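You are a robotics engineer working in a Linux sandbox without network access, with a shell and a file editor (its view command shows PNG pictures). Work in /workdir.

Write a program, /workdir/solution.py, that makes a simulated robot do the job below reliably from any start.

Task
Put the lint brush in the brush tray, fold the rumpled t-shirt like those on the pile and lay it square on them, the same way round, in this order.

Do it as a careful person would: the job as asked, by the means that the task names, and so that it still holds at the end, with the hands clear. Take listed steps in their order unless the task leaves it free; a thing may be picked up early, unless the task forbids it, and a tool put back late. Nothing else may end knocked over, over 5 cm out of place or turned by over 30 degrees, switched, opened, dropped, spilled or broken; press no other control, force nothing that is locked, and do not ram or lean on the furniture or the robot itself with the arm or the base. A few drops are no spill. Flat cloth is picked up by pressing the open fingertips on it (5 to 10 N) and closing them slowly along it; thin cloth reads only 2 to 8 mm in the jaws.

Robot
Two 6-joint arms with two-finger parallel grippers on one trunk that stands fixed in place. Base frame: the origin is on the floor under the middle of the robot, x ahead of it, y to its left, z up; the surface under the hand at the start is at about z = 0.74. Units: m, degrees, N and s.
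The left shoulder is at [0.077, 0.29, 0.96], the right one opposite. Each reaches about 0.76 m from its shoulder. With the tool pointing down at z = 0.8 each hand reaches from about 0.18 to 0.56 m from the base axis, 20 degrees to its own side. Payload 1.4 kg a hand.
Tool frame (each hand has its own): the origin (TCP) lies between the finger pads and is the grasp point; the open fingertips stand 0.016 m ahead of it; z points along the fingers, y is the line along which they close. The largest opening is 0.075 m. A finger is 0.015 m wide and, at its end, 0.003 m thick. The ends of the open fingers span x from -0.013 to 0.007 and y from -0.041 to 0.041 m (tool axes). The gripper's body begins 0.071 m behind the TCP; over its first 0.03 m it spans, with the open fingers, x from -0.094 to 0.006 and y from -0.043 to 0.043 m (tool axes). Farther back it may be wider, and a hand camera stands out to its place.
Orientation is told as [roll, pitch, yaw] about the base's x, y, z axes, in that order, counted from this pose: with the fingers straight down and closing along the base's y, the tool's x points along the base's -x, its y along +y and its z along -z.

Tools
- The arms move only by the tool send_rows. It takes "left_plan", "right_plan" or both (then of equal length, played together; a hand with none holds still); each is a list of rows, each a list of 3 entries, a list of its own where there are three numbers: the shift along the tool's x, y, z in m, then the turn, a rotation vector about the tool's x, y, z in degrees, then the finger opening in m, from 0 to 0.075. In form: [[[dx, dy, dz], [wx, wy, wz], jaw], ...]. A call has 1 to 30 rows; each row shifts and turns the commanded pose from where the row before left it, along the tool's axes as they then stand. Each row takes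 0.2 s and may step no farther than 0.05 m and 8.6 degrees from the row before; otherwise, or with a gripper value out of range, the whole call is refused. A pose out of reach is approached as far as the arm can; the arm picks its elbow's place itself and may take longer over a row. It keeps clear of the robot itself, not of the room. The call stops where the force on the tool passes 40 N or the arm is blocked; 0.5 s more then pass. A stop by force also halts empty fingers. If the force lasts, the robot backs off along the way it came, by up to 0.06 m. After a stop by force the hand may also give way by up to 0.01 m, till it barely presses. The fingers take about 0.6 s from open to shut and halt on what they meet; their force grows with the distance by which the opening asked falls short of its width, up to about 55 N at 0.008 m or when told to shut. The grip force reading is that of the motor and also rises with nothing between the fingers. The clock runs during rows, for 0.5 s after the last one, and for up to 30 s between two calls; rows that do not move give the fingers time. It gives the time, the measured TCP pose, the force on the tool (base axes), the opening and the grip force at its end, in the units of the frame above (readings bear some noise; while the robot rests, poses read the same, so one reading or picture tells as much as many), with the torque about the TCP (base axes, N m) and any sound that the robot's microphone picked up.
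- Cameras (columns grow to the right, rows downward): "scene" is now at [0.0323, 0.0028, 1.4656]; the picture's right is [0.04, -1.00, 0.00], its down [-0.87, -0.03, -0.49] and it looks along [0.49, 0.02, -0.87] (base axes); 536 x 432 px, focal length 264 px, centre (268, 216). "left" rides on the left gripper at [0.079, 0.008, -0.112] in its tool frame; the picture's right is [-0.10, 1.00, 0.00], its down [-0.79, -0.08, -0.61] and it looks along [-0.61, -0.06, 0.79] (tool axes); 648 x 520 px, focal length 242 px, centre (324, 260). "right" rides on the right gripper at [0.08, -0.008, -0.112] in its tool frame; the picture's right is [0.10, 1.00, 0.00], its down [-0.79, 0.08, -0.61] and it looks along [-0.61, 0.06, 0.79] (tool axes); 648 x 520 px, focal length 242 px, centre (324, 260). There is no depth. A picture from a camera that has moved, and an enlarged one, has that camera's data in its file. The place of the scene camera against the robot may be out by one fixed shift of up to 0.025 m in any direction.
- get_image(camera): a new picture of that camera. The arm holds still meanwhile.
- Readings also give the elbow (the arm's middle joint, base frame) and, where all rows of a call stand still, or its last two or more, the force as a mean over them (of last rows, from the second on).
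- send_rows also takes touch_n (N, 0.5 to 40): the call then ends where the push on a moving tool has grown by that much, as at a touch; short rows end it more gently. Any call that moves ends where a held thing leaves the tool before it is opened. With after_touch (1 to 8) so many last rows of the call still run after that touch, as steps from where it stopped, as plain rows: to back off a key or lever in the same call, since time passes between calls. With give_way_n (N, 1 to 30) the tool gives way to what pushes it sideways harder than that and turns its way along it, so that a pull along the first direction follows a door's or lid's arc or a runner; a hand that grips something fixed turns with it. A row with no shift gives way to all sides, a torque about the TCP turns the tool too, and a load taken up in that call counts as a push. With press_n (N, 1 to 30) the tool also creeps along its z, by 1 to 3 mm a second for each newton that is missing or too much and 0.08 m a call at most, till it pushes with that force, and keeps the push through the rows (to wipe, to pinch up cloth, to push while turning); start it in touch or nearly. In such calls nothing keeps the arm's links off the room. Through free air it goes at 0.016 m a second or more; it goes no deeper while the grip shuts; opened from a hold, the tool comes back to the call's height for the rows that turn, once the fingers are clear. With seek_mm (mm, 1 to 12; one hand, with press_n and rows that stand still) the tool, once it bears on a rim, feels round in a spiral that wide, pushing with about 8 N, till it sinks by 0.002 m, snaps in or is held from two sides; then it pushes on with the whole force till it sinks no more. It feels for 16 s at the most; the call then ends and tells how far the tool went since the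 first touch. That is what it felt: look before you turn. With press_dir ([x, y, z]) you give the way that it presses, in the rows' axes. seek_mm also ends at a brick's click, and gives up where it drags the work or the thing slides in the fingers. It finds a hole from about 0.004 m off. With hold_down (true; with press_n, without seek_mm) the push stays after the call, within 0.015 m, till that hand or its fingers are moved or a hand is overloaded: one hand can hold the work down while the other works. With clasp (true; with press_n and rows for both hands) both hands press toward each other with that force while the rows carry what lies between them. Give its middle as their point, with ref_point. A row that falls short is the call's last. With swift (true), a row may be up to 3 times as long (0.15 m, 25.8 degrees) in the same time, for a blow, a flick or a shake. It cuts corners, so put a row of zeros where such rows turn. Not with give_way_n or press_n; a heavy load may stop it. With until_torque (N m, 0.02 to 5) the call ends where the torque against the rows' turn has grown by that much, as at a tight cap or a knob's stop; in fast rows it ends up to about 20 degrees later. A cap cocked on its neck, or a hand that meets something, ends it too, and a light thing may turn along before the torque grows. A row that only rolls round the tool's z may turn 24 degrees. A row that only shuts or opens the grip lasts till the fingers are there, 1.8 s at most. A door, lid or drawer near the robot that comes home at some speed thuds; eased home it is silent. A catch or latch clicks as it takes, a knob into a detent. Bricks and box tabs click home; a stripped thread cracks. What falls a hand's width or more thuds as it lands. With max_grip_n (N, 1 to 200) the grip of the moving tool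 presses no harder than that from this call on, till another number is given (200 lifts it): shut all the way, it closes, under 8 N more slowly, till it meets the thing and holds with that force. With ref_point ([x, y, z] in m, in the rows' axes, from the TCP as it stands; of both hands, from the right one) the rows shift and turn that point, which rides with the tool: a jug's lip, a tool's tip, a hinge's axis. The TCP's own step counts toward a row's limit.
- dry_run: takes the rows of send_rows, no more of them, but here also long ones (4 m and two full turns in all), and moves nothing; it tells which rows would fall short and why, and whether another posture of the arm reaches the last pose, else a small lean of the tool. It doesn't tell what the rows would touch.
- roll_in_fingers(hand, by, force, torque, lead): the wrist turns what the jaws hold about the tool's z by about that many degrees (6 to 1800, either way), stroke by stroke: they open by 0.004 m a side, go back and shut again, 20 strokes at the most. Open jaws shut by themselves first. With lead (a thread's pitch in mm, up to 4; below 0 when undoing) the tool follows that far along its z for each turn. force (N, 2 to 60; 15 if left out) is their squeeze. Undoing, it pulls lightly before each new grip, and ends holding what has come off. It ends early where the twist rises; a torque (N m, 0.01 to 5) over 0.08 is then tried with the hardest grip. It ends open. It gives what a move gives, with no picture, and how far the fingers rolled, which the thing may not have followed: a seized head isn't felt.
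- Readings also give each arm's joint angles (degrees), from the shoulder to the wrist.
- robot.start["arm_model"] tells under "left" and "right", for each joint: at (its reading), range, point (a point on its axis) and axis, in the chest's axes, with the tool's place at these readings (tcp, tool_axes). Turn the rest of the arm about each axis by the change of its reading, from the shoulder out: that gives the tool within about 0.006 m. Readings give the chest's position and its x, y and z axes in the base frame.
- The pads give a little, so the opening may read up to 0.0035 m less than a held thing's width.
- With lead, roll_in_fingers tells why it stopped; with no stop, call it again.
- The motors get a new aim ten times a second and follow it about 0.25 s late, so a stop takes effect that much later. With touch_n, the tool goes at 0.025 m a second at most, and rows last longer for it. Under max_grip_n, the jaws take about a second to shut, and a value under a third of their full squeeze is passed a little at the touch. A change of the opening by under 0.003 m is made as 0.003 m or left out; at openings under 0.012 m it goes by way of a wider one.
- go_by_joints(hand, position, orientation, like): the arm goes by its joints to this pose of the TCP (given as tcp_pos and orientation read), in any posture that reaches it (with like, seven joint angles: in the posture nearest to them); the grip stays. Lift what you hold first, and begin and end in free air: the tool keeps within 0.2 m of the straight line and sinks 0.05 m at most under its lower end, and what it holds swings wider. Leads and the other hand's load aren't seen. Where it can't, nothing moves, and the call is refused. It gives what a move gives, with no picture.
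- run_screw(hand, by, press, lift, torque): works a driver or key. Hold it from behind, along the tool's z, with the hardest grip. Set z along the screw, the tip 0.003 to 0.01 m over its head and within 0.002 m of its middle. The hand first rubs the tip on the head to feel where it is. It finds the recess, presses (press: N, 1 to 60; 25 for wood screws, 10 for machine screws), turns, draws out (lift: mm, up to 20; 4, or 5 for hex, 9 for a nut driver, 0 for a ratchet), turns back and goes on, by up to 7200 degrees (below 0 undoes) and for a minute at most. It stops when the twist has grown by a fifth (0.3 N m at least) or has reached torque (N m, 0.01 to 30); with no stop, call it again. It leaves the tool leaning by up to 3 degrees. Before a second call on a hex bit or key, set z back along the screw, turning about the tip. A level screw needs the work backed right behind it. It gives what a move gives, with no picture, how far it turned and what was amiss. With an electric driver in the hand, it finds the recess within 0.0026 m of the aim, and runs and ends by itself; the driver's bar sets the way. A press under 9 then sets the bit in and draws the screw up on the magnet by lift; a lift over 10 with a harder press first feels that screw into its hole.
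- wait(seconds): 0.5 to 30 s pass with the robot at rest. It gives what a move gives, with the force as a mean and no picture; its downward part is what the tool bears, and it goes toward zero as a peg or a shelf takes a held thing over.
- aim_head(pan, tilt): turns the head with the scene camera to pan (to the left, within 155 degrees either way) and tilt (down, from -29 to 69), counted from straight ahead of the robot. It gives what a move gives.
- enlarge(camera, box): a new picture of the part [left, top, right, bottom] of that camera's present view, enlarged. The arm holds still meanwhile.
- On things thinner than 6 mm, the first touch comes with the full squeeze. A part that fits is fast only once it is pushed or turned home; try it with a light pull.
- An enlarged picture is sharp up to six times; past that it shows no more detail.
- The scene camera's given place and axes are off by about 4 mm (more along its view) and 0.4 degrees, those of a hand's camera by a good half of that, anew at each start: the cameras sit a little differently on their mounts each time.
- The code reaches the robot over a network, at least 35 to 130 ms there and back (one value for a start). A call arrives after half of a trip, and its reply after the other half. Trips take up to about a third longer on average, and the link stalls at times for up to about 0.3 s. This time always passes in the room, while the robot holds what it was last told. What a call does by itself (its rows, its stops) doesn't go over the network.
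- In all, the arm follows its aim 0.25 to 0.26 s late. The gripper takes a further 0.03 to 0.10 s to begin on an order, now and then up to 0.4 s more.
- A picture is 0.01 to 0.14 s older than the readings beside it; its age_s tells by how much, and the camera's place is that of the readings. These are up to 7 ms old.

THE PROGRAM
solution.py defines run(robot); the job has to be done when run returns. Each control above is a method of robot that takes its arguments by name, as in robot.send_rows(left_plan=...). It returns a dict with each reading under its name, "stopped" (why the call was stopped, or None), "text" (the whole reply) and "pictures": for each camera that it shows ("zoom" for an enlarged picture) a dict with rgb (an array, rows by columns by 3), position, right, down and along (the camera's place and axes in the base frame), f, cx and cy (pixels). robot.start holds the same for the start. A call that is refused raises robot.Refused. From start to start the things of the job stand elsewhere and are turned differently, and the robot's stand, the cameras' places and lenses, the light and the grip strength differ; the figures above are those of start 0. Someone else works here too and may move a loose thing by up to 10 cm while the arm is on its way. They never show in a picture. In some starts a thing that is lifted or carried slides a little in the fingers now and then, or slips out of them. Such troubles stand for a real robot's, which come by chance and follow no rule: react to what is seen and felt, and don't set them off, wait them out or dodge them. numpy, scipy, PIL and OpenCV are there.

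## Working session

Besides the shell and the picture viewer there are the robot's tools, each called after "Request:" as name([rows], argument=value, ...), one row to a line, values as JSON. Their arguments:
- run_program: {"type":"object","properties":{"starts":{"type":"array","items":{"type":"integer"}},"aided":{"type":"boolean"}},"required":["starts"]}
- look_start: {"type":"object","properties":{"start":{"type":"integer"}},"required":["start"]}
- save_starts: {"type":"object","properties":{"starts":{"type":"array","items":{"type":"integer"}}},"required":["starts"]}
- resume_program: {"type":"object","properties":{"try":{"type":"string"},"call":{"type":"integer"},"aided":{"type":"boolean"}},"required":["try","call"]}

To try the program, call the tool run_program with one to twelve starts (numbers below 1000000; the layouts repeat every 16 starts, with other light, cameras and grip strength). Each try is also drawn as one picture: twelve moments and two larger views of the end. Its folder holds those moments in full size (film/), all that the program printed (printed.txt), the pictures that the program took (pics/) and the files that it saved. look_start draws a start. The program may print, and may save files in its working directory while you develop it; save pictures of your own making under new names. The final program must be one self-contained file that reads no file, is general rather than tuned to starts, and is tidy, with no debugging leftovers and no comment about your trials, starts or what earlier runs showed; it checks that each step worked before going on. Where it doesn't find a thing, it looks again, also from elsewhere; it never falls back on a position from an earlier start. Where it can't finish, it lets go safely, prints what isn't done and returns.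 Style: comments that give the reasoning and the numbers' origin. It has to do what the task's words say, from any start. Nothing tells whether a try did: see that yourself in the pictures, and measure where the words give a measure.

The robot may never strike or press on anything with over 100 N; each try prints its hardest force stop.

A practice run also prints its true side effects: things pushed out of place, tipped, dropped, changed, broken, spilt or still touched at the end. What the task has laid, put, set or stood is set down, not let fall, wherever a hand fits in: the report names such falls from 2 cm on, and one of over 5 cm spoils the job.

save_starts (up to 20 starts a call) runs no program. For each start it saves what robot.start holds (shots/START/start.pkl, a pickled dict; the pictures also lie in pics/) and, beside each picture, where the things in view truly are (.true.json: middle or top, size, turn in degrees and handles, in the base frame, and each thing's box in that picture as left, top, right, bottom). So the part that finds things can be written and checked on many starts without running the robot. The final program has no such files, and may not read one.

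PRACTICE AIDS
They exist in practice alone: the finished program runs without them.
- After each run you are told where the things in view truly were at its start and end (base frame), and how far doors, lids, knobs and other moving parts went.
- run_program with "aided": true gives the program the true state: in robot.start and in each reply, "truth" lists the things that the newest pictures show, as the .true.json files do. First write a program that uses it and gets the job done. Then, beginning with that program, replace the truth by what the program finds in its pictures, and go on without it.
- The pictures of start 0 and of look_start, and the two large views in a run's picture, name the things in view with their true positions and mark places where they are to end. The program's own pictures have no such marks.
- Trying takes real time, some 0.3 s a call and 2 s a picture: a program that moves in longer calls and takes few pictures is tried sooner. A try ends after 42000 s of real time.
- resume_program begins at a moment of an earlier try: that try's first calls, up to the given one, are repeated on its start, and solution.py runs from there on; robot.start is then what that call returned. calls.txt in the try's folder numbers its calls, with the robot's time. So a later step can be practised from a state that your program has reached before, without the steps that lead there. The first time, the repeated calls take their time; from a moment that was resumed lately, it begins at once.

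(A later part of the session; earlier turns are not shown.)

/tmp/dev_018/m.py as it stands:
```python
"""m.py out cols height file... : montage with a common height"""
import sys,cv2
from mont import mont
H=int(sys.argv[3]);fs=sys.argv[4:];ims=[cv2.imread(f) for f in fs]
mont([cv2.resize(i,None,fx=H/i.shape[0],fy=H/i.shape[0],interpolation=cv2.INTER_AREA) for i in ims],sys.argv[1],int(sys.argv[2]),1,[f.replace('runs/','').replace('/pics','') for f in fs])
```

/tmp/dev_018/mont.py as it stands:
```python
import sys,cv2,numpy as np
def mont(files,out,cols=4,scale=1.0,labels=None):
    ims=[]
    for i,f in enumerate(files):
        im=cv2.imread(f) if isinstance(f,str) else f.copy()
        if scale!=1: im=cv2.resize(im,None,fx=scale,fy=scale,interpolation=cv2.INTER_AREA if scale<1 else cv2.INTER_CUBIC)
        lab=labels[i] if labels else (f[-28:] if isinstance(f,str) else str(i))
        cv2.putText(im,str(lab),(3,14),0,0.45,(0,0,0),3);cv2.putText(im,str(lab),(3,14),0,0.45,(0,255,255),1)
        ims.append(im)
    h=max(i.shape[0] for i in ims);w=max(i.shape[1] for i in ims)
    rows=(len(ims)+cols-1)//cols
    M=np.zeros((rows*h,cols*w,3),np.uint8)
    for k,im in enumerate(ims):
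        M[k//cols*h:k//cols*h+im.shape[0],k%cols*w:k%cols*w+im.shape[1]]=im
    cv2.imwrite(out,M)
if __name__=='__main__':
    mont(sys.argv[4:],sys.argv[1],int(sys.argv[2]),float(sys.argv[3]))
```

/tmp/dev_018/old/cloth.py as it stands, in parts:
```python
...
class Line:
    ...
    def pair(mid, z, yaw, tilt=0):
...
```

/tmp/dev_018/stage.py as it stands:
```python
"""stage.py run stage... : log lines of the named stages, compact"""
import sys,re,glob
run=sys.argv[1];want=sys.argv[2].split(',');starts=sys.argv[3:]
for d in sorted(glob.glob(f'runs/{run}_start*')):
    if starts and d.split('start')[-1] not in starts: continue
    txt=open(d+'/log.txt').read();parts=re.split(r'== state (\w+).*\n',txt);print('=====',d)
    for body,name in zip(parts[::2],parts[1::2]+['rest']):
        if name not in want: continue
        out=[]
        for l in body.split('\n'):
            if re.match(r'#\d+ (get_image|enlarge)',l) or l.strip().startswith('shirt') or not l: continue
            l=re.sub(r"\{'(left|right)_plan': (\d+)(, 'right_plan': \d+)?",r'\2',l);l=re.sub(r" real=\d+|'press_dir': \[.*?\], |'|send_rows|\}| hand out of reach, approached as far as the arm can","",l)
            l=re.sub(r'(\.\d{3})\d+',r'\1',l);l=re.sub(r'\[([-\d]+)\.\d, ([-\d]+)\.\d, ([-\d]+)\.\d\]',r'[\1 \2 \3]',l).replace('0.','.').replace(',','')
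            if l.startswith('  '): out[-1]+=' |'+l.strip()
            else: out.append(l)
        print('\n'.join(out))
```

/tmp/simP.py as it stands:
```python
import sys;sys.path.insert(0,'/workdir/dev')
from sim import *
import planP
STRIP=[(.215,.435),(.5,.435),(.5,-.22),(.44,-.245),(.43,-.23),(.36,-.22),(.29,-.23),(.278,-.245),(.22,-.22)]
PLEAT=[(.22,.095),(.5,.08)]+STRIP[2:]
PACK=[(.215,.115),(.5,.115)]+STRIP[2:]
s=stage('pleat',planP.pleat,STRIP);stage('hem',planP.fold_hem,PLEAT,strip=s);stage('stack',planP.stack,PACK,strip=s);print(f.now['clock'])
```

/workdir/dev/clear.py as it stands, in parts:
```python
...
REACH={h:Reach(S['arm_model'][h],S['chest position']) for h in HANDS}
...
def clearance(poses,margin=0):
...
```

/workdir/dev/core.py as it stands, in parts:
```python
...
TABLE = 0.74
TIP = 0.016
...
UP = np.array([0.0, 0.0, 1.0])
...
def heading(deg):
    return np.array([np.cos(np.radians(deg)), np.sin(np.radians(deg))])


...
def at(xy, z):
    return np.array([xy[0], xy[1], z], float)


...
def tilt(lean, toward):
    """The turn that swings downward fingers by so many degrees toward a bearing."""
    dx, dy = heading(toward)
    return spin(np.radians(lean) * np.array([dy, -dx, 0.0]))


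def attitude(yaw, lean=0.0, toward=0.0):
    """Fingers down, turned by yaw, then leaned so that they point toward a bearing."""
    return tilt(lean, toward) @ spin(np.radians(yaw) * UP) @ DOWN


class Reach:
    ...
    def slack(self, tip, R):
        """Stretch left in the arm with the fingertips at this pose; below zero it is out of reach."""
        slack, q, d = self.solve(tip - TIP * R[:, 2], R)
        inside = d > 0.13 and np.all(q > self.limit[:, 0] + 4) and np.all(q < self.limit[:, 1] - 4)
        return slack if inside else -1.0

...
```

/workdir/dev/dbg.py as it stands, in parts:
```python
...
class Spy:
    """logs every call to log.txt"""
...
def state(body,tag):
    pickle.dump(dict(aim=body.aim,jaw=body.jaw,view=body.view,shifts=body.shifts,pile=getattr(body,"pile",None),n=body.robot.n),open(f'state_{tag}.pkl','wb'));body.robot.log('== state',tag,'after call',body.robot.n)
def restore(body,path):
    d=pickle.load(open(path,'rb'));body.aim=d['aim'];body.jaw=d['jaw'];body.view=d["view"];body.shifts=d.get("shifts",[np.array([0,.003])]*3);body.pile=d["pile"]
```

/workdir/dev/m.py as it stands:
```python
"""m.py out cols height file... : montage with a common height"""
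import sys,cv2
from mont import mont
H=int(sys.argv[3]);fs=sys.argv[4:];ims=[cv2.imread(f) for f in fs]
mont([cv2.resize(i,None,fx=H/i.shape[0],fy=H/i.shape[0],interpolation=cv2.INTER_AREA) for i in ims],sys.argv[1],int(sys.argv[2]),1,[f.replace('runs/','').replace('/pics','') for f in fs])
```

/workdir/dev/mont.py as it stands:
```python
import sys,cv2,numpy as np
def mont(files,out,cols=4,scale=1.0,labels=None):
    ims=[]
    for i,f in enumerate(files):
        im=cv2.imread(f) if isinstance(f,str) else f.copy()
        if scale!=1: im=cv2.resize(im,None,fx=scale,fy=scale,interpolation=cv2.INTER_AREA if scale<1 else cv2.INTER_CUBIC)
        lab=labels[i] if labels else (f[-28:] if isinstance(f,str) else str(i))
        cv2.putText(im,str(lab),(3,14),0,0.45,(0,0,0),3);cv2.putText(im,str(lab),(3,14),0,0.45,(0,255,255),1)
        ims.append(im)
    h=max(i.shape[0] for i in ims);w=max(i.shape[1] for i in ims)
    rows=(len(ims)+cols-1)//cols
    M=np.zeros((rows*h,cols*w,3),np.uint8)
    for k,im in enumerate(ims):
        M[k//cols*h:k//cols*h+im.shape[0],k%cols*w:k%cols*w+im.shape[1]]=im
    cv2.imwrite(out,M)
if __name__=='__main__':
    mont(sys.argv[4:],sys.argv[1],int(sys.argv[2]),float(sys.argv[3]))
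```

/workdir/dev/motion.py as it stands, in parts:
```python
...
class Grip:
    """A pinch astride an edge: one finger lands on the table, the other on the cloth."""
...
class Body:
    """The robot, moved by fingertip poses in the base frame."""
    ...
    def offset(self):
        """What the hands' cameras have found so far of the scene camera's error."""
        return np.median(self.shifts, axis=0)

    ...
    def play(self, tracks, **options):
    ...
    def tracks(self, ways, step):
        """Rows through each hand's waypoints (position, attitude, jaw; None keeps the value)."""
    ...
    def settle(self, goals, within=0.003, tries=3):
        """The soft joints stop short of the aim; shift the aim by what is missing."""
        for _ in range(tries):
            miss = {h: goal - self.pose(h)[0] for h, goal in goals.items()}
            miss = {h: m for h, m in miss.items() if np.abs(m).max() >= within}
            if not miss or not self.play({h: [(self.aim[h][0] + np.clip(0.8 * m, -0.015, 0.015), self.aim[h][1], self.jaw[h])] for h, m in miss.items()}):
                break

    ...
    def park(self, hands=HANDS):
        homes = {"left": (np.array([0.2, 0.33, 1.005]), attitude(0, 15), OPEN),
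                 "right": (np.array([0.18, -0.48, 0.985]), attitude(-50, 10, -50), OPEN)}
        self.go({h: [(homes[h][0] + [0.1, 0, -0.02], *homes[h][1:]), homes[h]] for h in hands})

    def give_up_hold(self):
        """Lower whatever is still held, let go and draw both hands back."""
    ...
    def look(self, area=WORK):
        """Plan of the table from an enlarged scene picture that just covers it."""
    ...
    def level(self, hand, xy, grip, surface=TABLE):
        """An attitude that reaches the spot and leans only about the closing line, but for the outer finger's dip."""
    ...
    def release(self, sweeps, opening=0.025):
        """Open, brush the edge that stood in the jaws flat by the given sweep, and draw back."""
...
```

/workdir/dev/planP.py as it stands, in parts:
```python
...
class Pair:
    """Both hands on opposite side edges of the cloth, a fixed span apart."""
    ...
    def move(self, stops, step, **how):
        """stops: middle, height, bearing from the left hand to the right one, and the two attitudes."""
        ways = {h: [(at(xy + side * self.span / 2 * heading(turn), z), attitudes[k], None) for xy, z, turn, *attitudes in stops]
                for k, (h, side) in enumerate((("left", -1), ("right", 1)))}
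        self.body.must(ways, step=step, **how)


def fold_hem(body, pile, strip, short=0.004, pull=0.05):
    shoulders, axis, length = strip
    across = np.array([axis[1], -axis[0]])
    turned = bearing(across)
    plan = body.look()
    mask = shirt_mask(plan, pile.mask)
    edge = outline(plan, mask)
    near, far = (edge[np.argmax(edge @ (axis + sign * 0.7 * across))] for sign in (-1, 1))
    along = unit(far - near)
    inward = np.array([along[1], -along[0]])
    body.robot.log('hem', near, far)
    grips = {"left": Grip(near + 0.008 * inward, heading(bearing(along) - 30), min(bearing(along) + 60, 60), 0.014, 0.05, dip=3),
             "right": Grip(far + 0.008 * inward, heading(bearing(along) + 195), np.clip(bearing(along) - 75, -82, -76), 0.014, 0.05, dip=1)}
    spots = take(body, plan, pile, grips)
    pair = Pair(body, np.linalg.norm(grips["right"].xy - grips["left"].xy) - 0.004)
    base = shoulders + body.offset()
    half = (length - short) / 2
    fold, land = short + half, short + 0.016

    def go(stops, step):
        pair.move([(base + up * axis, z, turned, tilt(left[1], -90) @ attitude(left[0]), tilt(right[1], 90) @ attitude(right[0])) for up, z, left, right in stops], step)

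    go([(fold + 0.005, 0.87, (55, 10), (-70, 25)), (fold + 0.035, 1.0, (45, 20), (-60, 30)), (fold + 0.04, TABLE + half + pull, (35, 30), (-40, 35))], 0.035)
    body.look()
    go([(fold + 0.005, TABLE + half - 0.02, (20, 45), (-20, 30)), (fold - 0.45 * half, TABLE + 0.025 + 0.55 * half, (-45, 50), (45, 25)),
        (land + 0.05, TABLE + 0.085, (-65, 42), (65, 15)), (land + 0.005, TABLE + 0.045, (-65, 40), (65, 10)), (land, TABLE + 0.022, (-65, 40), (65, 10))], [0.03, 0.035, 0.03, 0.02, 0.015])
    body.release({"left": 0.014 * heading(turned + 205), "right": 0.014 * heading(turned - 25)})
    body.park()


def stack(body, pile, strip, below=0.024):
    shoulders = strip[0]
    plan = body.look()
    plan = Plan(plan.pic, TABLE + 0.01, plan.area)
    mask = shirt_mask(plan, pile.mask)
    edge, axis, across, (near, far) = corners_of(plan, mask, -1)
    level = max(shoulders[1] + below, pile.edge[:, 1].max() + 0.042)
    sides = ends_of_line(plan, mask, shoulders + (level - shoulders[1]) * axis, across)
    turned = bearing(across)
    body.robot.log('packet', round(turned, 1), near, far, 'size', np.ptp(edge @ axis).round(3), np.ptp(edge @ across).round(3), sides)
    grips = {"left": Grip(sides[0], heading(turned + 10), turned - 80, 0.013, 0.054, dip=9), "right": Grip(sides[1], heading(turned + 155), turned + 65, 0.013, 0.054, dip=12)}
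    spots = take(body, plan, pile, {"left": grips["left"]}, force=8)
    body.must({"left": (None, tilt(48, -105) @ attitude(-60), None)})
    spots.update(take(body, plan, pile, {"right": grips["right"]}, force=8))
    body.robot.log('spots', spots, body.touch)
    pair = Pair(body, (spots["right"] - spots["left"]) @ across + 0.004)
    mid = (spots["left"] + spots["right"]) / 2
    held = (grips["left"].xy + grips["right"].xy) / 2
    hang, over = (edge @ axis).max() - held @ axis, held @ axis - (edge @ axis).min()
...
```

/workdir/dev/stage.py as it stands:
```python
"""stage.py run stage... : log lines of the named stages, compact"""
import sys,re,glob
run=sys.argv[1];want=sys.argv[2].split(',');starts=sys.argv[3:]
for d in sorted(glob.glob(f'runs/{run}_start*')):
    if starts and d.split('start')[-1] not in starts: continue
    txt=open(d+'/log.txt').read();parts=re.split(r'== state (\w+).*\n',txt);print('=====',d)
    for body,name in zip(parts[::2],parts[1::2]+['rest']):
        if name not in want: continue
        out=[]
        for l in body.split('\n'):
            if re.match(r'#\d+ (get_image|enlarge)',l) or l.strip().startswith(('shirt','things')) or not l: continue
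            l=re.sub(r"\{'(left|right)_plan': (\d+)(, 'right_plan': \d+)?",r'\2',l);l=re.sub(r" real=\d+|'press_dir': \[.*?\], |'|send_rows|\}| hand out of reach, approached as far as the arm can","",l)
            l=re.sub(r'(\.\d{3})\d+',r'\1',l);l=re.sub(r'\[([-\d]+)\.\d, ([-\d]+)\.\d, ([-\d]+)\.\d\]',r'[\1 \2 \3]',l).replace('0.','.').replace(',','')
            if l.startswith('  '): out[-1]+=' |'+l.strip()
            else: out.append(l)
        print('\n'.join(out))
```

View /workdir/view/a.png

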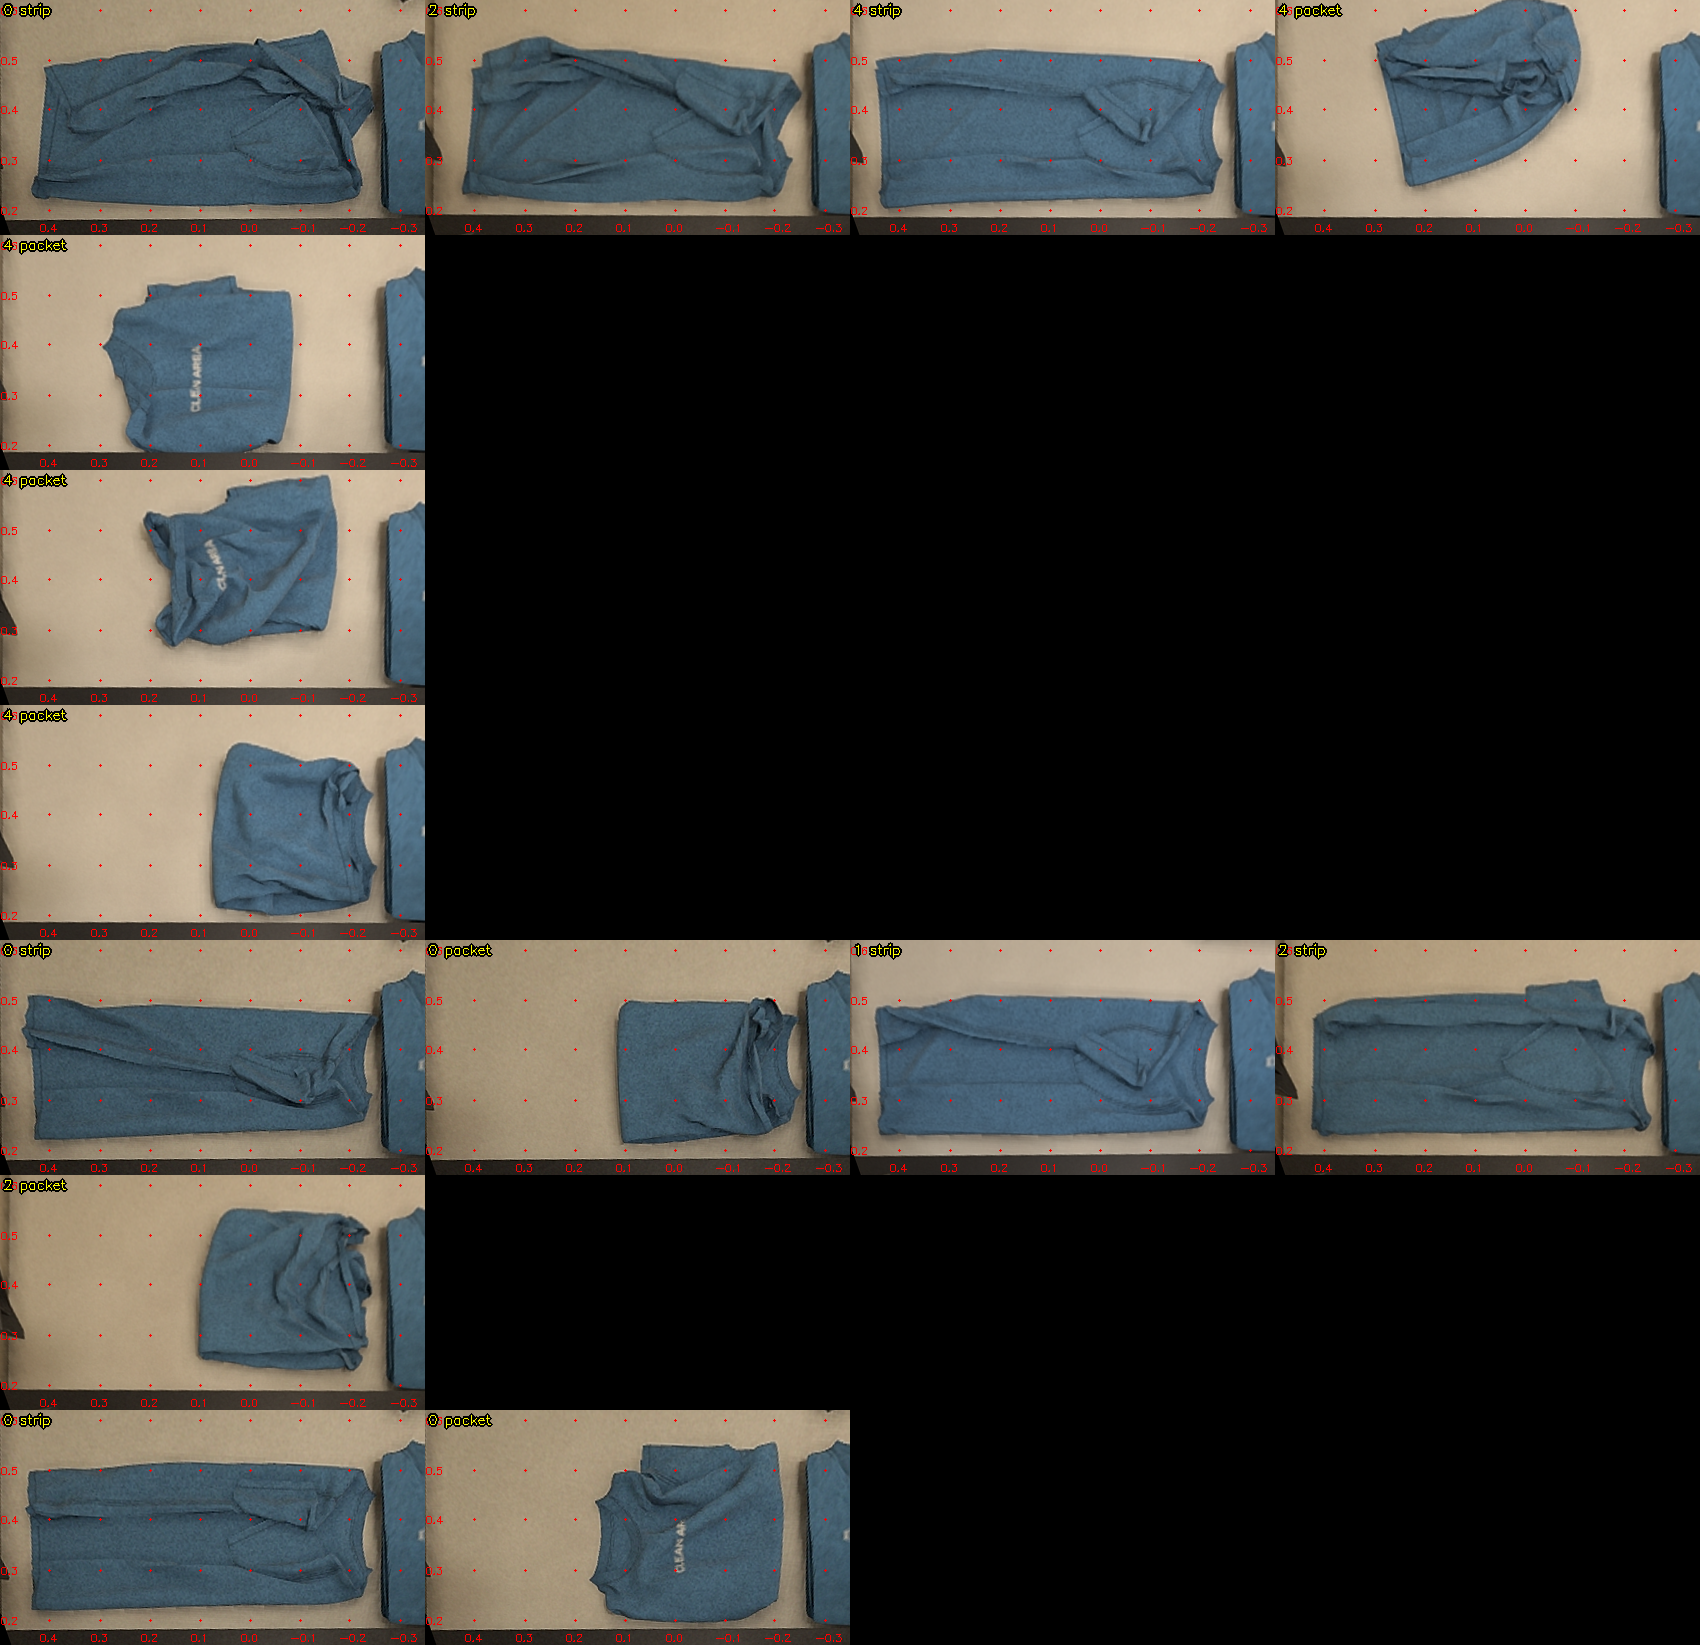

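```bash
cd /workdir && P=runs/036_start0; python3 - <<'E'
import cv2,numpy as np
P='/workdir/runs/036_start0/'
a=cv2.imread(P+'pics/192_zoom.png');print(a.shape)
h,w=a.shape[:2]
a=a[int(.36*h):int(.76*h),int(.36*w):int(.7*w)]
b=cv2.imread(P+'pics/187_zoom.png')[int(.15*h):int(.76*h),int(.12*w):int(.68*w)]
c=cv2.imread(P+'film/05_278s.png');d=cv2.imread(P+'pics/194_left.png');print(c.shape)
f=lambda i:cv2.resize(i,None,fx=480/i.shape[0],fy=480/i.shape[0],interpolation=cv2.INTER_CUBIC)
g=lambda i:np.clip(255*(i/255.)**.7,0,255).astype(np.uint8)
r1=np.hstack([g(f(a)),g(f(b))]);r2=np.hstack([f(c),f(d)]);W=max(r1.shape[1],r2.shape[1])
cv2.imwrite('/workdir/view/a.png',np.vstack([np.pad(r,((0,0),(0,W-r.shape[1]),(0,0))) for r in(r1,r2)]))
E
grep "shirt" $P/log.txt | cut -c1-200 | sed -n 3,8p
```

```text
(432, 536, 3)
(400, 640, 3)
      shirt [[0.307, 0.424, 0.747], [0.422, 0.429, 0.76], [0.445, -0.136, 0.75], [0.409, -0.114, 0.745]] neck [0.379, -0.229, 0.742] open 0.53 top 0.776 {}
      shirt [[0.335, 0.062, 0.747], [0.451, 0.071, 0.756], [0.442, -0.139, 0.749], [0.403, -0.12, 0.745]] neck [0.385, -0.234, 0.742] open 0.26 top 0.816 {}
      shirt [[0.296, 0.164, 1.067], [0.438, 0.169, 1.082], [0.444, -0.138, 0.749], [0.406, -0.115, 0.745]] neck [0.38, -0.232, 0.742] open 0.33 top 1.125 {}
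      shirt [[0.293, -0.258, 0.742], [0.458, -0.217, 0.773], [0.446, -0.141, 0.75], [0.409, -0.116, 0.745]] neck [0.376, -0.23, 0.742] open 0.27 top 0.799 {}
      shirt [[0.29, -0.155, 0.91], [0.423, -0.129, 0.891], [0.333, -0.165, 0.757], [0.317, -0.124, 0.765]] neck [0.281, -0.199, 0.837] open 0.19 top 0.955 {}
      shirt [[0.29, -0.084, 1.032], [0.416, -0.099, 1.033], [0.246, -0.121, 0.867], [0.263, -0.086, 0.906]] neck [0.274, -0.129, 0.965] open 0.14 top 1.101 {}
```

View /workdir/view/a.png

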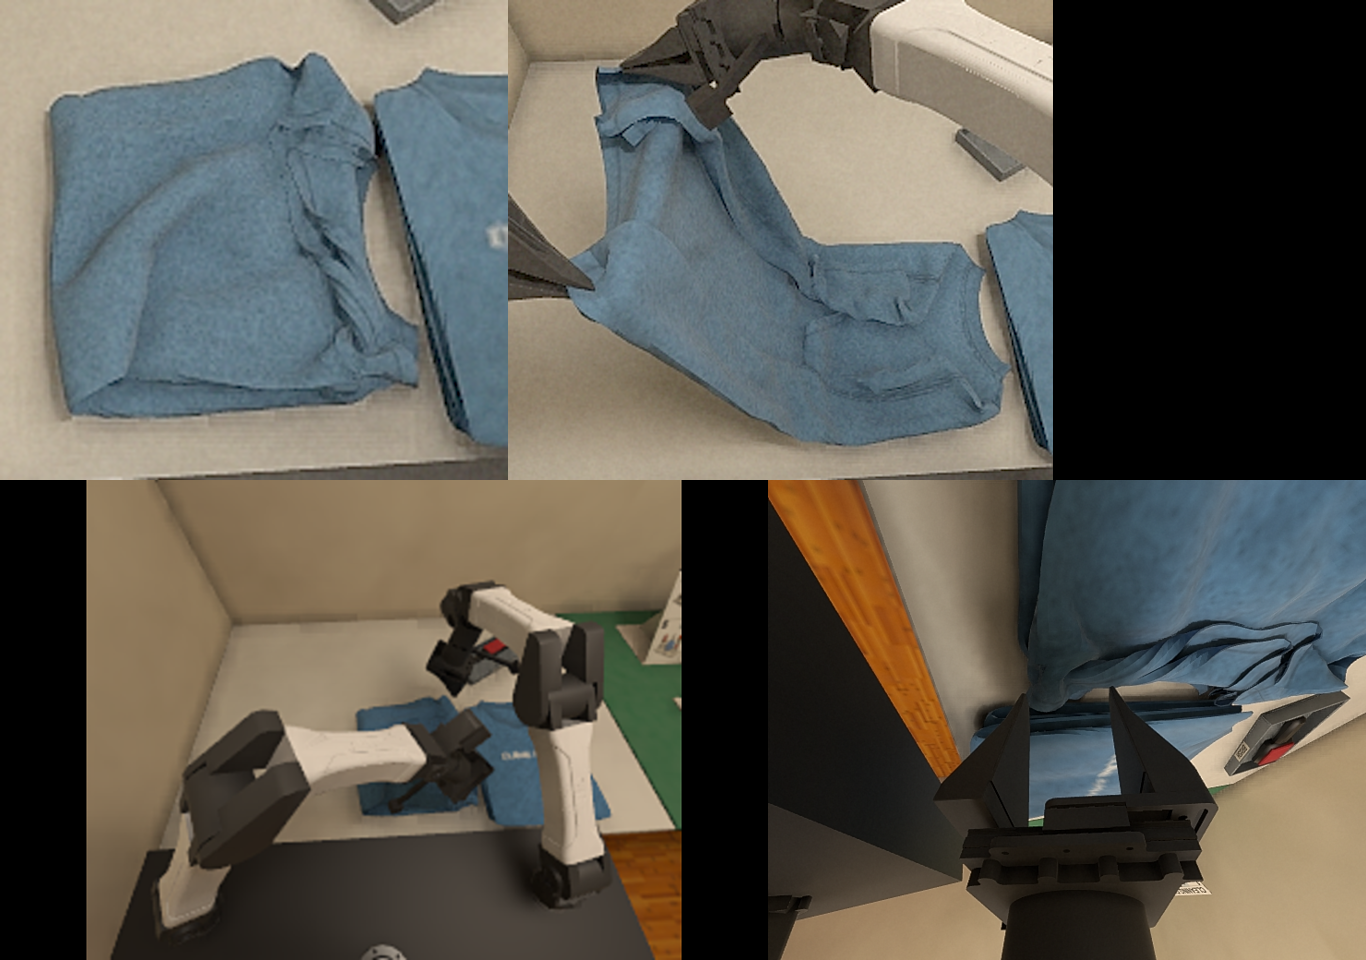

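```bash
cd /workdir && cat > /tmp/r1.py <<'E'
import sys;sys.path.insert(0,'/workdir/dev')
from clear import *
from motion import *
class B(Body):
    def __init__(s): s.reach=REACH
b=B()
for y in (.2,.24,.27,.29,.31):
  out=[]
  for yaw in (90,80,72):
    for dip in (5,2):
        g=Grip(np.array([.235,y]),heading(yaw-90),yaw,.009,.046,dip=dip,lean=26)
        R=b.level('right',g.xy,g);tip=at(g.xy,TABLE)
        c=clearance({'right':(tip-TIP*R[:,2],R),'left':(np.array([.5,y+.02,.76]),attitude(-90))},.035)
        out.append(f"{yaw}/{dip}: lean {np.degrees(np.arccos(-R[2,2])):.0f} sl {REACH['right'].slack(tip,R):.3f} {c[0]:.3f} {c[1]}")
  print(y,*out,sep='\n   ')
E
python3 /tmp/r1.py; sed -n 135,150p runs/036_start0/calls.txt | cut -c1-100
```

```text
0.2
   90/5: lean 26 sl 0.079 0.002 Lupper-Rfore
   90/2: lean 26 sl 0.074 0.001 Lupper-Rfore
   80/5: lean 26 sl 0.080 0.001 Lupper-Rfore
   80/2: lean 26 sl 0.077 0.001 Lupper-Rfore
   72/5: lean 26 sl 0.079 -0.002 Lupper-Rfore
   72/2: lean 26 sl 0.078 0.000 Lupper-Rfore
0.24
   90/5: lean 26 sl 0.041 -0.019 Lupper-Rfore
   90/2: lean 26 sl 0.037 -0.018 Lupper-Rfore
   80/5: lean 26 sl 0.042 -0.022 Lupper-Rfore
   80/2: lean 26 sl 0.040 -0.019 Lupper-Rfore
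   72/5: lean 26 sl 0.041 -0.026 Lupper-Rfore
   72/2: lean 26 sl 0.041 -0.022 Lupper-Rfore
0.27
   90/5: lean 28 sl 0.021 -0.028 Lupper-Rfore
   90/2: lean 30 sl 0.025 -0.019 Lupper-Rfore
   80/5: lean 28 sl 0.022 -0.032 Lupper-Rfore
   80/2: lean 28 sl 0.020 -0.029 Lupper-Rfore
   72/5: lean 28 sl 0.021 -0.035 Lupper-Rfore
   72/2: lean 28 sl 0.021 -0.031 Lupper-Rfore
0.29
   90/5: lean 34 sl 0.026 -0.015 Lupper-Rfore
   90/2: lean 34 sl 0.023 -0.014 Lupper-Rfore
   80/5: lean 32 sl 0.020 -0.027 Lupper-Rfore
   80/2: lean 34 sl 0.027 -0.016 Lupper-Rfore
   72/5: lean 32 sl 0.019 -0.032 Lupper-Rfore
   72/2: lean 32 sl 0.019 -0.027 Lupper-Rfore
0.31
   90/5: lean 38 sl 0.023 -0.010 Lupper-Rfore
   90/2: lean 38 sl 0.019 -0.009 Lupper-Rfore
   80/5: lean 38 sl 0.025 -0.016 Lupper-Rfore
   80/2: lean 38 sl 0.024 -0.013 Lupper-Rfore
   72/5: lean 38 sl 0.024 -0.023 Lupper-Rfore
   72/2: lean 38 sl 0.025 -0.018 Lupper-Rfore
135 229.4 s get_image
136 230.4 s send_rows
137 231.2 s send_rows
138 232.1 s send_rows
139 236.3 s send_rows
140 237.3 s send_rows
141 241.2 s send_rows
142 243.6 s send_rows
143 248.2 s send_rows
144 248.2 s enlarge
145 253.0 s send_rows
146 253.1 s get_image
147 253.2 s get_image
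148 254.1 s send_rows
149 254.9 s send_rows
150 255.8 s send_rows
```

```bash
cd /workdir && cat > /tmp/r1.py <<'E'
import sys;sys.path.insert(0,'/workdir/dev')
from clear import *
from motion import *
for y in (.22,.25,.27,.29):
  for lean in (30,36,42):
    out=[]
    for yl,ll in ((.29,0),(.29,25),(.31,0),(.31,25),(.31,38)):
        R=tilt(4,0)@attitude(90,lean,90);tip=at((.245,y),TABLE);L=tilt(4,180)@attitude(-90,ll,-90)
        c=min(clearance({'right':(tip+dz*UP-TIP*R[:,2],R),'left':(np.array([.5,yl,.74+dz])-TIP*L[:,2],L)},.035) for dz in (0,.05,.1))
        out.append(f"{c[0]:.3f} {c[1][:14]:14}")
    print(y,lean,f"{REACH['right'].slack(tip,R):.3f}",*out)
E
python3 /tmp/r1.py
```

```text
0.22 30 0.074 -0.008 Lupper-Rneck   0.007 Lupper-Rrail2  -0.002 Lupper-Rneck   0.008 Lupper-Rrail2  0.009 Lupper-Rrail2 
0.22 36 0.098 0.002 Lupper-Rrail2  0.014 Lupper-Rrail2  0.006 Lupper-Rrail2  0.016 Lupper-Rrail2  0.018 Lupper-Rrail2 
0.22 42 0.120 0.010 Lupper-Rrail2  0.023 Lupper-Rrail2  0.014 Lupper-Rrail2  0.025 Lupper-Rrail2  0.028 Lupper-Rrail2 
0.25 30 0.046 -0.034 Lupper-Rneck   -0.012 Lupper-Rneck   -0.028 Lupper-Rneck   -0.009 Lupper-Rrail   -0.009 Lupper-Rrail2 
0.25 36 0.070 -0.015 Lupper-Rneck   -0.002 Lupper-Rrail2  -0.009 Lupper-Rneck   -0.001 Lupper-Rrail2  -0.002 Lupper-Rrail2 
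0.25 42 0.093 -0.005 Lupper-Rrail2  0.005 Lupper-Rrail2  -0.002 Lupper-Rrail2  0.006 Lupper-Rrail2  0.007 Lupper-Rrail2 
0.27 30 0.028 -0.051 Lupper-Rneck   -0.029 Lupper-Rneck   -0.045 Lupper-Rneck   -0.026 Lupper-Rneck   -0.020 Lupper-Rrail  
0.27 36 0.051 -0.031 Lupper-Rneck   -0.013 Lupper-Rrail   -0.025 Lupper-Rneck   -0.012 Lupper-Rrail   -0.013 Lupper-Rrail2 
0.27 42 0.074 -0.013 Lupper-Rrail   -0.005 Lupper-Rrail2  -0.011 Lupper-Rrail   -0.004 Lupper-Rrail2  -0.005 Lupper-Rrail2 
0.29 30 0.009 -0.068 Lupper-Rneck   -0.047 Lupper-Rneck   -0.062 Lupper-Rneck   -0.042 Lupper-Rneck   -0.037 Lupper-Rneck  
0.29 36 0.033 -0.047 Lupper-Rneck   -0.028 Lupper-Rneck   -0.042 Lupper-Rneck   -0.025 Lupper-Rneck   -0.023 Lupper-Rrail  
0.29 42 0.055 -0.028 Lupper-Rneck   -0.015 Lupper-Rrail   -0.023 Lupper-Rneck   -0.014 Lupper-Rrail   -0.015 Lupper-Rrail2 
```

```bash
cd /workdir && python3 - <<'E'
s=open('dev/planP.py').read()
a=s.index('    pair = Pair(body, np.linalg.norm(grips["right"].xy');b=s.index('def stack(')
s=s[:a]+'''    pair = Pair(body, np.linalg.norm(grips["right"].xy - grips["left"].xy) + 0.002)
    base = shoulders + body.offset()
    fold = (length + land - 0.028) / 2

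    def go(stops, step):
        pair.move([(base + up * axis, TABLE + z, turned, tilt(left[1], -90) @ attitude(left[0]), tilt(right[1], 90) @ attitude(right[0])) for up, z, left, right in stops], step)

    go([(fold + 0.01, 0.12, (55, 0), (-70, 25)), (fold + 0.07, 0.26, (50, 5), (-65, 30)), (fold + 0.125, 0.315, (45, 10), (-60, 35))], 0.035)
    body.look()
    go([(fold + 0.135, 0.205, (45, 10), (-60, 35))], 0.025)
    body.look()
    go([(fold + 0.06, 0.245, (25, 20), (-35, 30)), (fold - 0.03, 0.25, (0, 40), (0, 30))], 0.03)
    body.look()
    go([(fold - 0.16, 0.16, (-50, 50), (50, 22)), (land + 0.06, 0.07, (-65, 42), (65, 15))], 0.03)
    body.look()
    go([(land + 0.005, 0.045, (-65, 40), (65, 10))], 0.02)
    goals = {h: body.aim[h][0] for h in HANDS}
    body.settle(goals, tries=2)
    body.look()
    body.play(body.tracks({h: [(body.aim[h][0] - at(0.005 * axis, 0.025), None, None)] for h in HANDS}, 0.013))
    body.release({"left": 0.008 * heading(turned + 205), "right": 0.008 * heading(turned - 25)})
    body.park()


'''+s[b:]
s=s.replace("def fold_hem(body, pile, strip, short=0.004, pull=0.05):","def fold_hem(body, pile, strip, land=0.02):")
open('dev/planP.py','w').write(s)
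E
python3 /tmp/simP.py; grep -A2 "^#1[2-9]" /tmp/f_start0/log.txt | grep -v "^--" | cut -c1-150 | head -40
cat > solution.py <<'E'
import sys;sys.path.insert(0,'/workdir/dev')
from planP import *
import dbg,traceback
def run(robot):
    robot=dbg.Spy(robot);b=Body(robot);dbg.restore(b,'/workdir/runs/036_start0/state_pleat.pkl');pile=b.pile
    s=(np.array([ 0.37712429, -0.2266186 ]), np.array([-0.02198169,  0.99975837]),.663)
    try:
        fold_hem(b,pile,s);dbg.state(b,'packet')
        stack(b,pile,s);dbg.state(b,'done')
    except Exception as e: print(repr(e),traceback.format_exc().split('\n')[-6:-3]);b.give_up_hold()
    b.look();b.look((.16,.62,-.6,-.2))
E
```

```text
[ 0.36881494 -0.389617  ] 0.3566902160644531 0.2831850891113281 0.8615261912345886
-- pleat from call 1
CLOSE call 7 0.01 right platform 3 [[0.51, -0.11, 0.79], [0.22, -0.18, 0.79]]
-- hem from call 9
-- stack from call 22
CLOSE call 30 0.012 Lrail-Rupper 1 [[0.24, -0.19, 0.82], [0.51, -0.2, 0.76]]
CLOSE call 31 0.011 Lrail-Rupper 0 [[0.24, -0.19, 0.82], [0.51, -0.2, 0.76]]
103.6
#12 send_rows {'left_plan': 2, 'right_plan': 2} t=14.0 real=0
      l [np.float64(0.50465), np.float64(0.24059), np.float64(0.82394)] [np.float64(-4.999999999999963), np.float64(2.5444437451708134e-14), np.float6
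      r [np.float64(0.23325), np.float64(0.15142), np.float64(0.82233)] [np.float64(-5.559659163578425), np.float64(-25.893708792014436), np.float64(9
#13 send_rows {'left_plan': 16, 'right_plan': 16} t=17.8 real=0
      l [np.float64(0.49768), np.float64(-0.11405), np.float64(0.78592)] [np.float64(20.106633971006236), np.float64(-22.15364499879748), np.float64(-
      r [np.float64(0.23665), np.float64(-0.17833), np.float64(0.78633)] [np.float64(-5.559659163578425), np.float64(-25.893708792014436), np.float64(
#14 send_rows {'left_plan': 8, 'right_plan': 8} t=20.0 real=0
      l [np.float64(0.49457), np.float64(-0.09577), np.float64(0.87451)] [np.float64(22.70198764162676), np.float64(-23.96985617063021), np.float64(-9
      r [np.float64(0.22112), np.float64(-0.19866), np.float64(0.87594)] [np.float64(-5.559659163578425), np.float64(-25.893708792014436), np.float64(
#15 send_rows {'left_plan': 20, 'right_plan': 20} t=24.6 real=0
      l [np.float64(0.19588), np.float64(0.33068), np.float64(1.01746)] [np.float64(3.8357129736594875e-14), np.float64(-15.000000000000009), np.float
      r [np.float64(0.17819), np.float64(-0.47717), np.float64(0.99776)] [np.float64(6.3611093629270335e-15), np.float64(-9.999999999999925), np.float
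#16 enlarge {'camera': 'scene', 'box': [58, 116, 525, 343]} t=None real=0
hem [0.232 0.094] [0.51  0.078]
#17 send_rows {'left_plan': 20, 'right_plan': 20} t=29.2 real=0
      l [np.float64(0.24287), np.float64(0.07993), np.float64(0.80297)] [np.float64(-3.0018252894798576), np.float64(1.9972579580095922), np.float64(5
      r [np.float64(0.49738), np.float64(0.06155), np.float64(0.80162)] [np.float64(-1.094614247851526), np.float64(23.996114804031883), np.float64(-7
#18 get_image {'camera': 'left'} t=None real=0
sight left [0.243 0.078] [0. 0.] 0
#19 get_image {'camera': 'right'} t=None real=0
sight right [0.496 0.067] [0. 0.] 0
#20 send_rows {'left_plan': 1, 'right_plan': 1} t=30.0 real=0
```

```bash
cd /workdir && sed -i 's/turned - 80, 0.013, 0.054, dip=9/turned - 80, 0.017, 0.06, dip=9/; s/turned + 65, 0.013, 0.054, dip=12/turned + 65, 0.017, 0.06, dip=12/' dev/planP.py && grep -c "0.017, 0.06" dev/planP.py
```

```text
1
```

Request:
resume_program(try="036_start0", call=143, aided=true)

```text
start 0: the program ran to its end; ended at 346 s after 60 calls; force stops 0; side effects: none; picture: runs/037_start0/film.png
truly, at the start (base frame, m): lint brush middle [0.439, 0.333, 0.752], turned -24.0 degrees; brush tray top [0.726, -0.392, 0.744], turned -59.0 degrees; cleanroom t-shirt middle [0.451, -0.041, 0.754], its own corners (two of the hem, then the upper outer ends) [[0.212, 0.164, 0.742], [0.201, -0.19, 0.764], [0.577, -0.237, 0.743], [0.594, 0.231, 0.747]], the middle of its top edge [0.597, -0.049, 0.77], 44% lying open; folded cleanroom t-shirt middle [0.367, -0.396, 0.769], turned -89.0 degrees; folded cleanroom t-shirt middle [0.385, -0.403, 0.749], turned -91.0 degrees
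truly, at the end (base frame, m): lint brush middle [0.739, -0.386, 0.756], turned -57.0 degrees; brush tray top [0.726, -0.392, 0.744], turned -59.0 degrees; cleanroom t-shirt middle [0.319, -0.348, 0.8], its own corners (two of the hem, then the upper outer ends) [[0.48, -0.255, 0.815], [0.432, -0.446, 0.794], [0.192, -0.338, 0.788], [0.283, -0.294, 0.836]], the middle of its top edge [0.344, -0.317, 0.832], 27% lying open; folded cleanroom t-shirt middle [0.367, -0.396, 0.769], turned -89.0 degrees; folded cleanroom t-shirt middle [0.385, -0.403, 0.749], turned -91.0 degrees
```

```bash
cd /workdir && cat > dev/z.py <<'E'
"""z.py out cols height run first last [l t r b]: crops of a run's zoom pictures, brightened"""
import sys,glob,cv2,numpy as np
from mont import mont
out,cols,H,run,a,b=sys.argv[1:7];box=[float(v) for v in sys.argv[7:]] or [.1,.1,.8,.8]
fs=sorted(glob.glob(f'runs/{run}/pics/*zoom.png'))[int(a):int(b)];ims=[]
for f in fs:
    i=cv2.imread(f);h,w=i.shape[:2];i=i[int(box[1]*h):int(box[3]*h),int(box[0]*w):int(box[2]*w)];k=int(H)/i.shape[0]
    ims.append(np.clip(255*(cv2.resize(i,None,fx=k,fy=k,interpolation=cv2.INTER_CUBIC)/255.)**.75,0,255).astype(np.uint8))
mont(ims,out,int(cols),1,[f.split('/')[-1] for f in fs])
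E
python3 dev/z.py view/a.png 4 330 037_start0 1 9; python3 dev/stage.py 037 packet,done | cut -c1-200 | grep -v "^#.* 1 t=" | sed -n '7,32p'
```

```text
#7  2 t=255.9 |l [.249 .040 .760] [-4 -0 60] F [-0 1 7] w .049 g .1 |r [.516 .039 .761] [-1 36 -76] F [-9 -3 3] w .049 g .1
#8  10 press_n: 6 max_grip_n: 35 t=26.6 |l [.261 .028 .761] [-8 1 60] F [0 0 9] w .004 g 34.6 |r [.518 .047 .759] [-2 39 -77] F [-6 -3 10] w .002 g 34.1
#9  2 t=261.6 |l [.244 .046 .809] [-3 -0 60] F [-0 -0 -3] w .004 g 34.1 |r [.510 .043 .777] [-5 37 -79] F [1 0 -3] w .002 g 33.4
#10  12 t=264.7 |l [.237 .225 1.065] [-22 -0 44] F [2 -2 -1] w .004 g 33.9 |r [.482 .210 1.065] [69 31 -27] F [-6 -6 -0] w .002 g 33.1
#12  6 t=266.5 |l [.243 .233 .964] [-8 6 44] F [2 1 2] w .004 g 33.9 |r [.481 .218 .964] [60 33 -31] F [-4 -4 0] w .002 g 33.7
#14  11 t=269.5 |l [.248 .079 1.005] [-38 -1 1] F [2 0 1] w .004 g 33.6 |r [.485 .063 1.000] [46 -17 -2] F [-1 -0 -1] w .002 g 34.1
#16  13 t=272.7 |l [.254 -.135 .825] [-20 -37 -56] F [-1 6 1] w .004 g 33.4 |r [.49 -.147 .838] [8 -11 63] F [9 3 -0] w .002 g 33.8
#18  4 t=274.1 |l [.257 -.193 .802] [-19 -36 -58] F [-4 9 0] w .004 g 33.5 |r [.491 -.200 .812] [6 -7 64] F [3 2 0] w .002 g 33.6
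#22  2 t=276.8 |l [.254 -.206 .780] [-18 -37 -57] F [0 2 4] w .004 g 33.6 |r [.500 -.211 .784] [7 -7 64] F [-0 1 2] w .002 g 33.6
#23  7 t=283.5 |l [.233 -.180 .848] [-18 -35 -58] F [2 -4 -1] w .025 g .0 |r [.516 -.223 .857] [5 -7 64] F [-1 -0 -1] w .025 g .0
#24  17 t=287.5 |l [.2 .334 1.023] [0 -15 0] F [2 -2 3] w .075 g .1 |r [.183 -.481 1.027] [-1 -10 -49] F [3 -3 2] w .074 g .0
packet 3.4 [ .228 -.239] [ .578  -.237] size .308 .347 (array([ .231 -.211]) array([ .572 -.190 ]))
#26  16 t=291.4 |l [.246 -.202 .809] [9 -16 -79] F [-3 14 0] w .060 g .0
sight left [ .248 -.207] [-.004 -.012] .002
#28  2 t=292.4 |l [.237 -.206 .781] [9 -15 -79] F [-0 5 1] w .060 g .1
#31  2 t=294.9 |l [.237 -.214 .766] [9 -17 -79] F [-1 8 3] w .060 g .1
#32  10 press_n: 8 max_grip_n: 35 t=299.3 |l [.247 -.216 .763] [13 -17 -79] F [-1 5 10] w .008 g 36.2
#33  2 t=30.2 |l [.24 -.200 .777] [11 -13 -79] F [1 -4 -2] w .008 g 34.3
#34  6 t=302.0 |l [.245 -.199 .782] [-35 -31 -49] F [3 -6 -1] w .007 g 33.0
#35  26 t=307.8 |r [.551 -.200 .825] [12 -24 63] F [-15 -0 -0] w .059 g .1
sight right [ .557 -.185] [-.028 -.008] .037
#37  2 t=308.8 |r [.527 -.207 .770] [14 -23 63] F [9 2 -1] w .059 g .0
#40  2 t=311.2 |r [.538 -.210 .779] [12 -24 63] F [0 0 1] w .059 g .1
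#41  10 press_n: 8 max_grip_n: 35 t=316.6 |r [.538 -.208 .756] [12 -25 63] F [-1 -0 10] w .002 g 34.6
#42  2 t=317.8 |r [.528 -.210 .783] [15 -24 62] F [-7 0 -1] w .002 g 34.0
spots {left: array([ .244 -.218]) right: array([ .528 -.192]) {left: array([ .252 -.220  .748]) right: array([ .538 -.201  .742])
```

View /workdir/view/a.png

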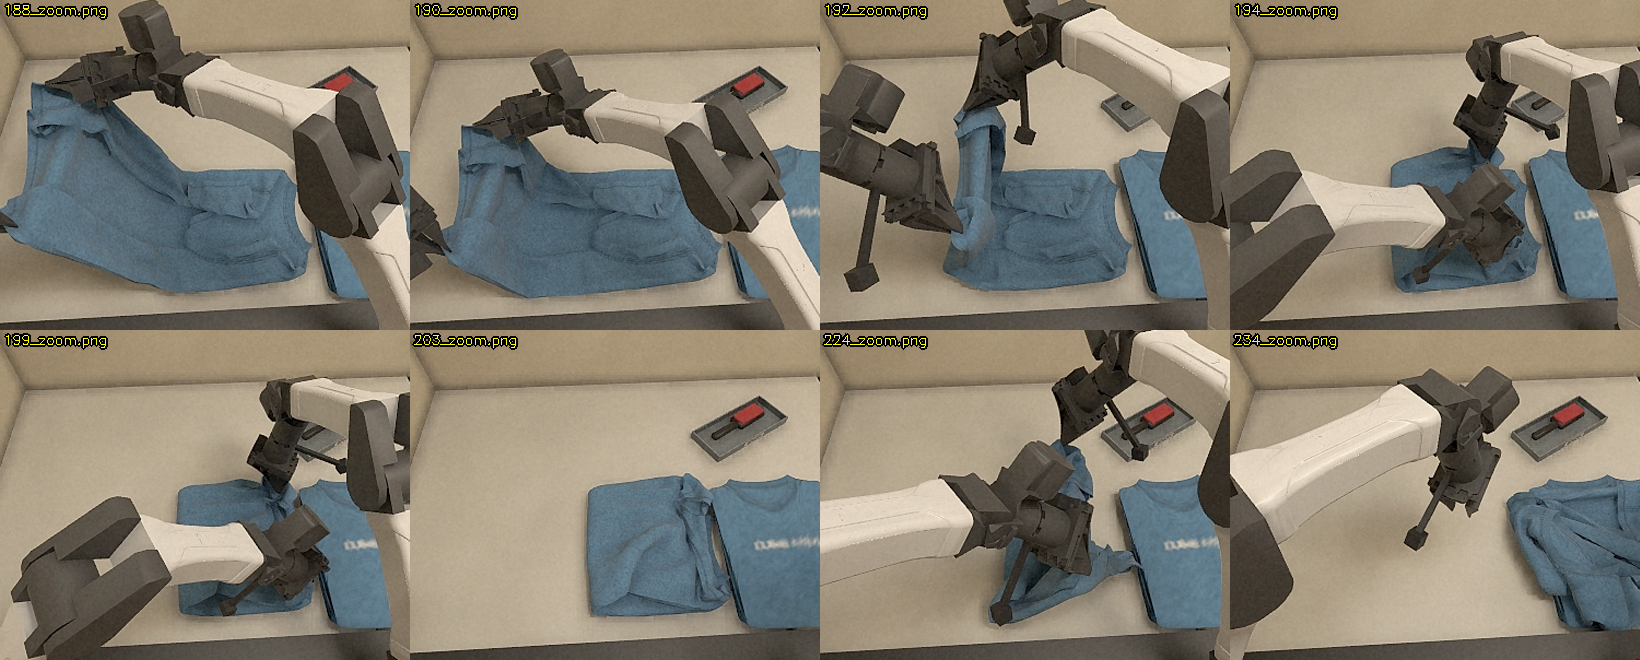

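```bash
cd /workdir && python3 dev/z.py view/b.png 2 450 037_start0 1 3 .1 .2 .42 .66; python3 dev/z.py view/c.png 2 450 037_start0 5 7 .38 .33 .7 .76; python3 dev/m.py view/a.png 1 450 view/b.png view/c.png; grep "shirt" runs/037_start0/log.txt | cut -c1-150 | sed -n 1,7p; ls runs/037_start0/pics | head -8
```

```text
      shirt [[0.335, 0.062, 0.747], [0.451, 0.071, 0.756], [0.442, -0.139, 0.749], [0.403, -0.12, 0.745]] neck [0.385, -0.234, 0.742] open 0.26 top 0.
      shirt [[0.291, 0.251, 1.011], [0.438, 0.242, 1.042], [0.444, -0.137, 0.75], [0.406, -0.113, 0.745]] neck [0.377, -0.23, 0.742] open 0.39 top 1.0
      shirt [[0.291, 0.261, 0.907], [0.437, 0.248, 0.937], [0.444, -0.137, 0.75], [0.406, -0.113, 0.745]] neck [0.377, -0.23, 0.742] open 0.4 top 0.97
      shirt [[0.313, 0.087, 0.972], [0.449, 0.088, 0.98], [0.444, -0.137, 0.75], [0.406, -0.113, 0.745]] neck [0.377, -0.23, 0.742] open 0.28 top 1.02
      shirt [[0.304, -0.19, 0.795], [0.46, -0.141, 0.813], [0.444, -0.138, 0.75], [0.406, -0.114, 0.745]] neck [0.377, -0.23, 0.742] open 0.27 top 0.8
      shirt [[0.31, -0.239, 0.764], [0.47, -0.2, 0.78], [0.445, -0.16, 0.75], [0.407, -0.133, 0.745]] neck [0.374, -0.241, 0.742] open 0.26 top 0.824 
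      shirt [[0.302, -0.249, 0.753], [0.471, -0.219, 0.779], [0.445, -0.162, 0.749], [0.408, -0.135, 0.745]] neck [0.375, -0.246, 0.742] open 0.27 top
177_zoom.json
177_zoom.png
179_left.json
179_left.png
180_right.json
180_right.png
188_zoom.json
188_zoom.png
```

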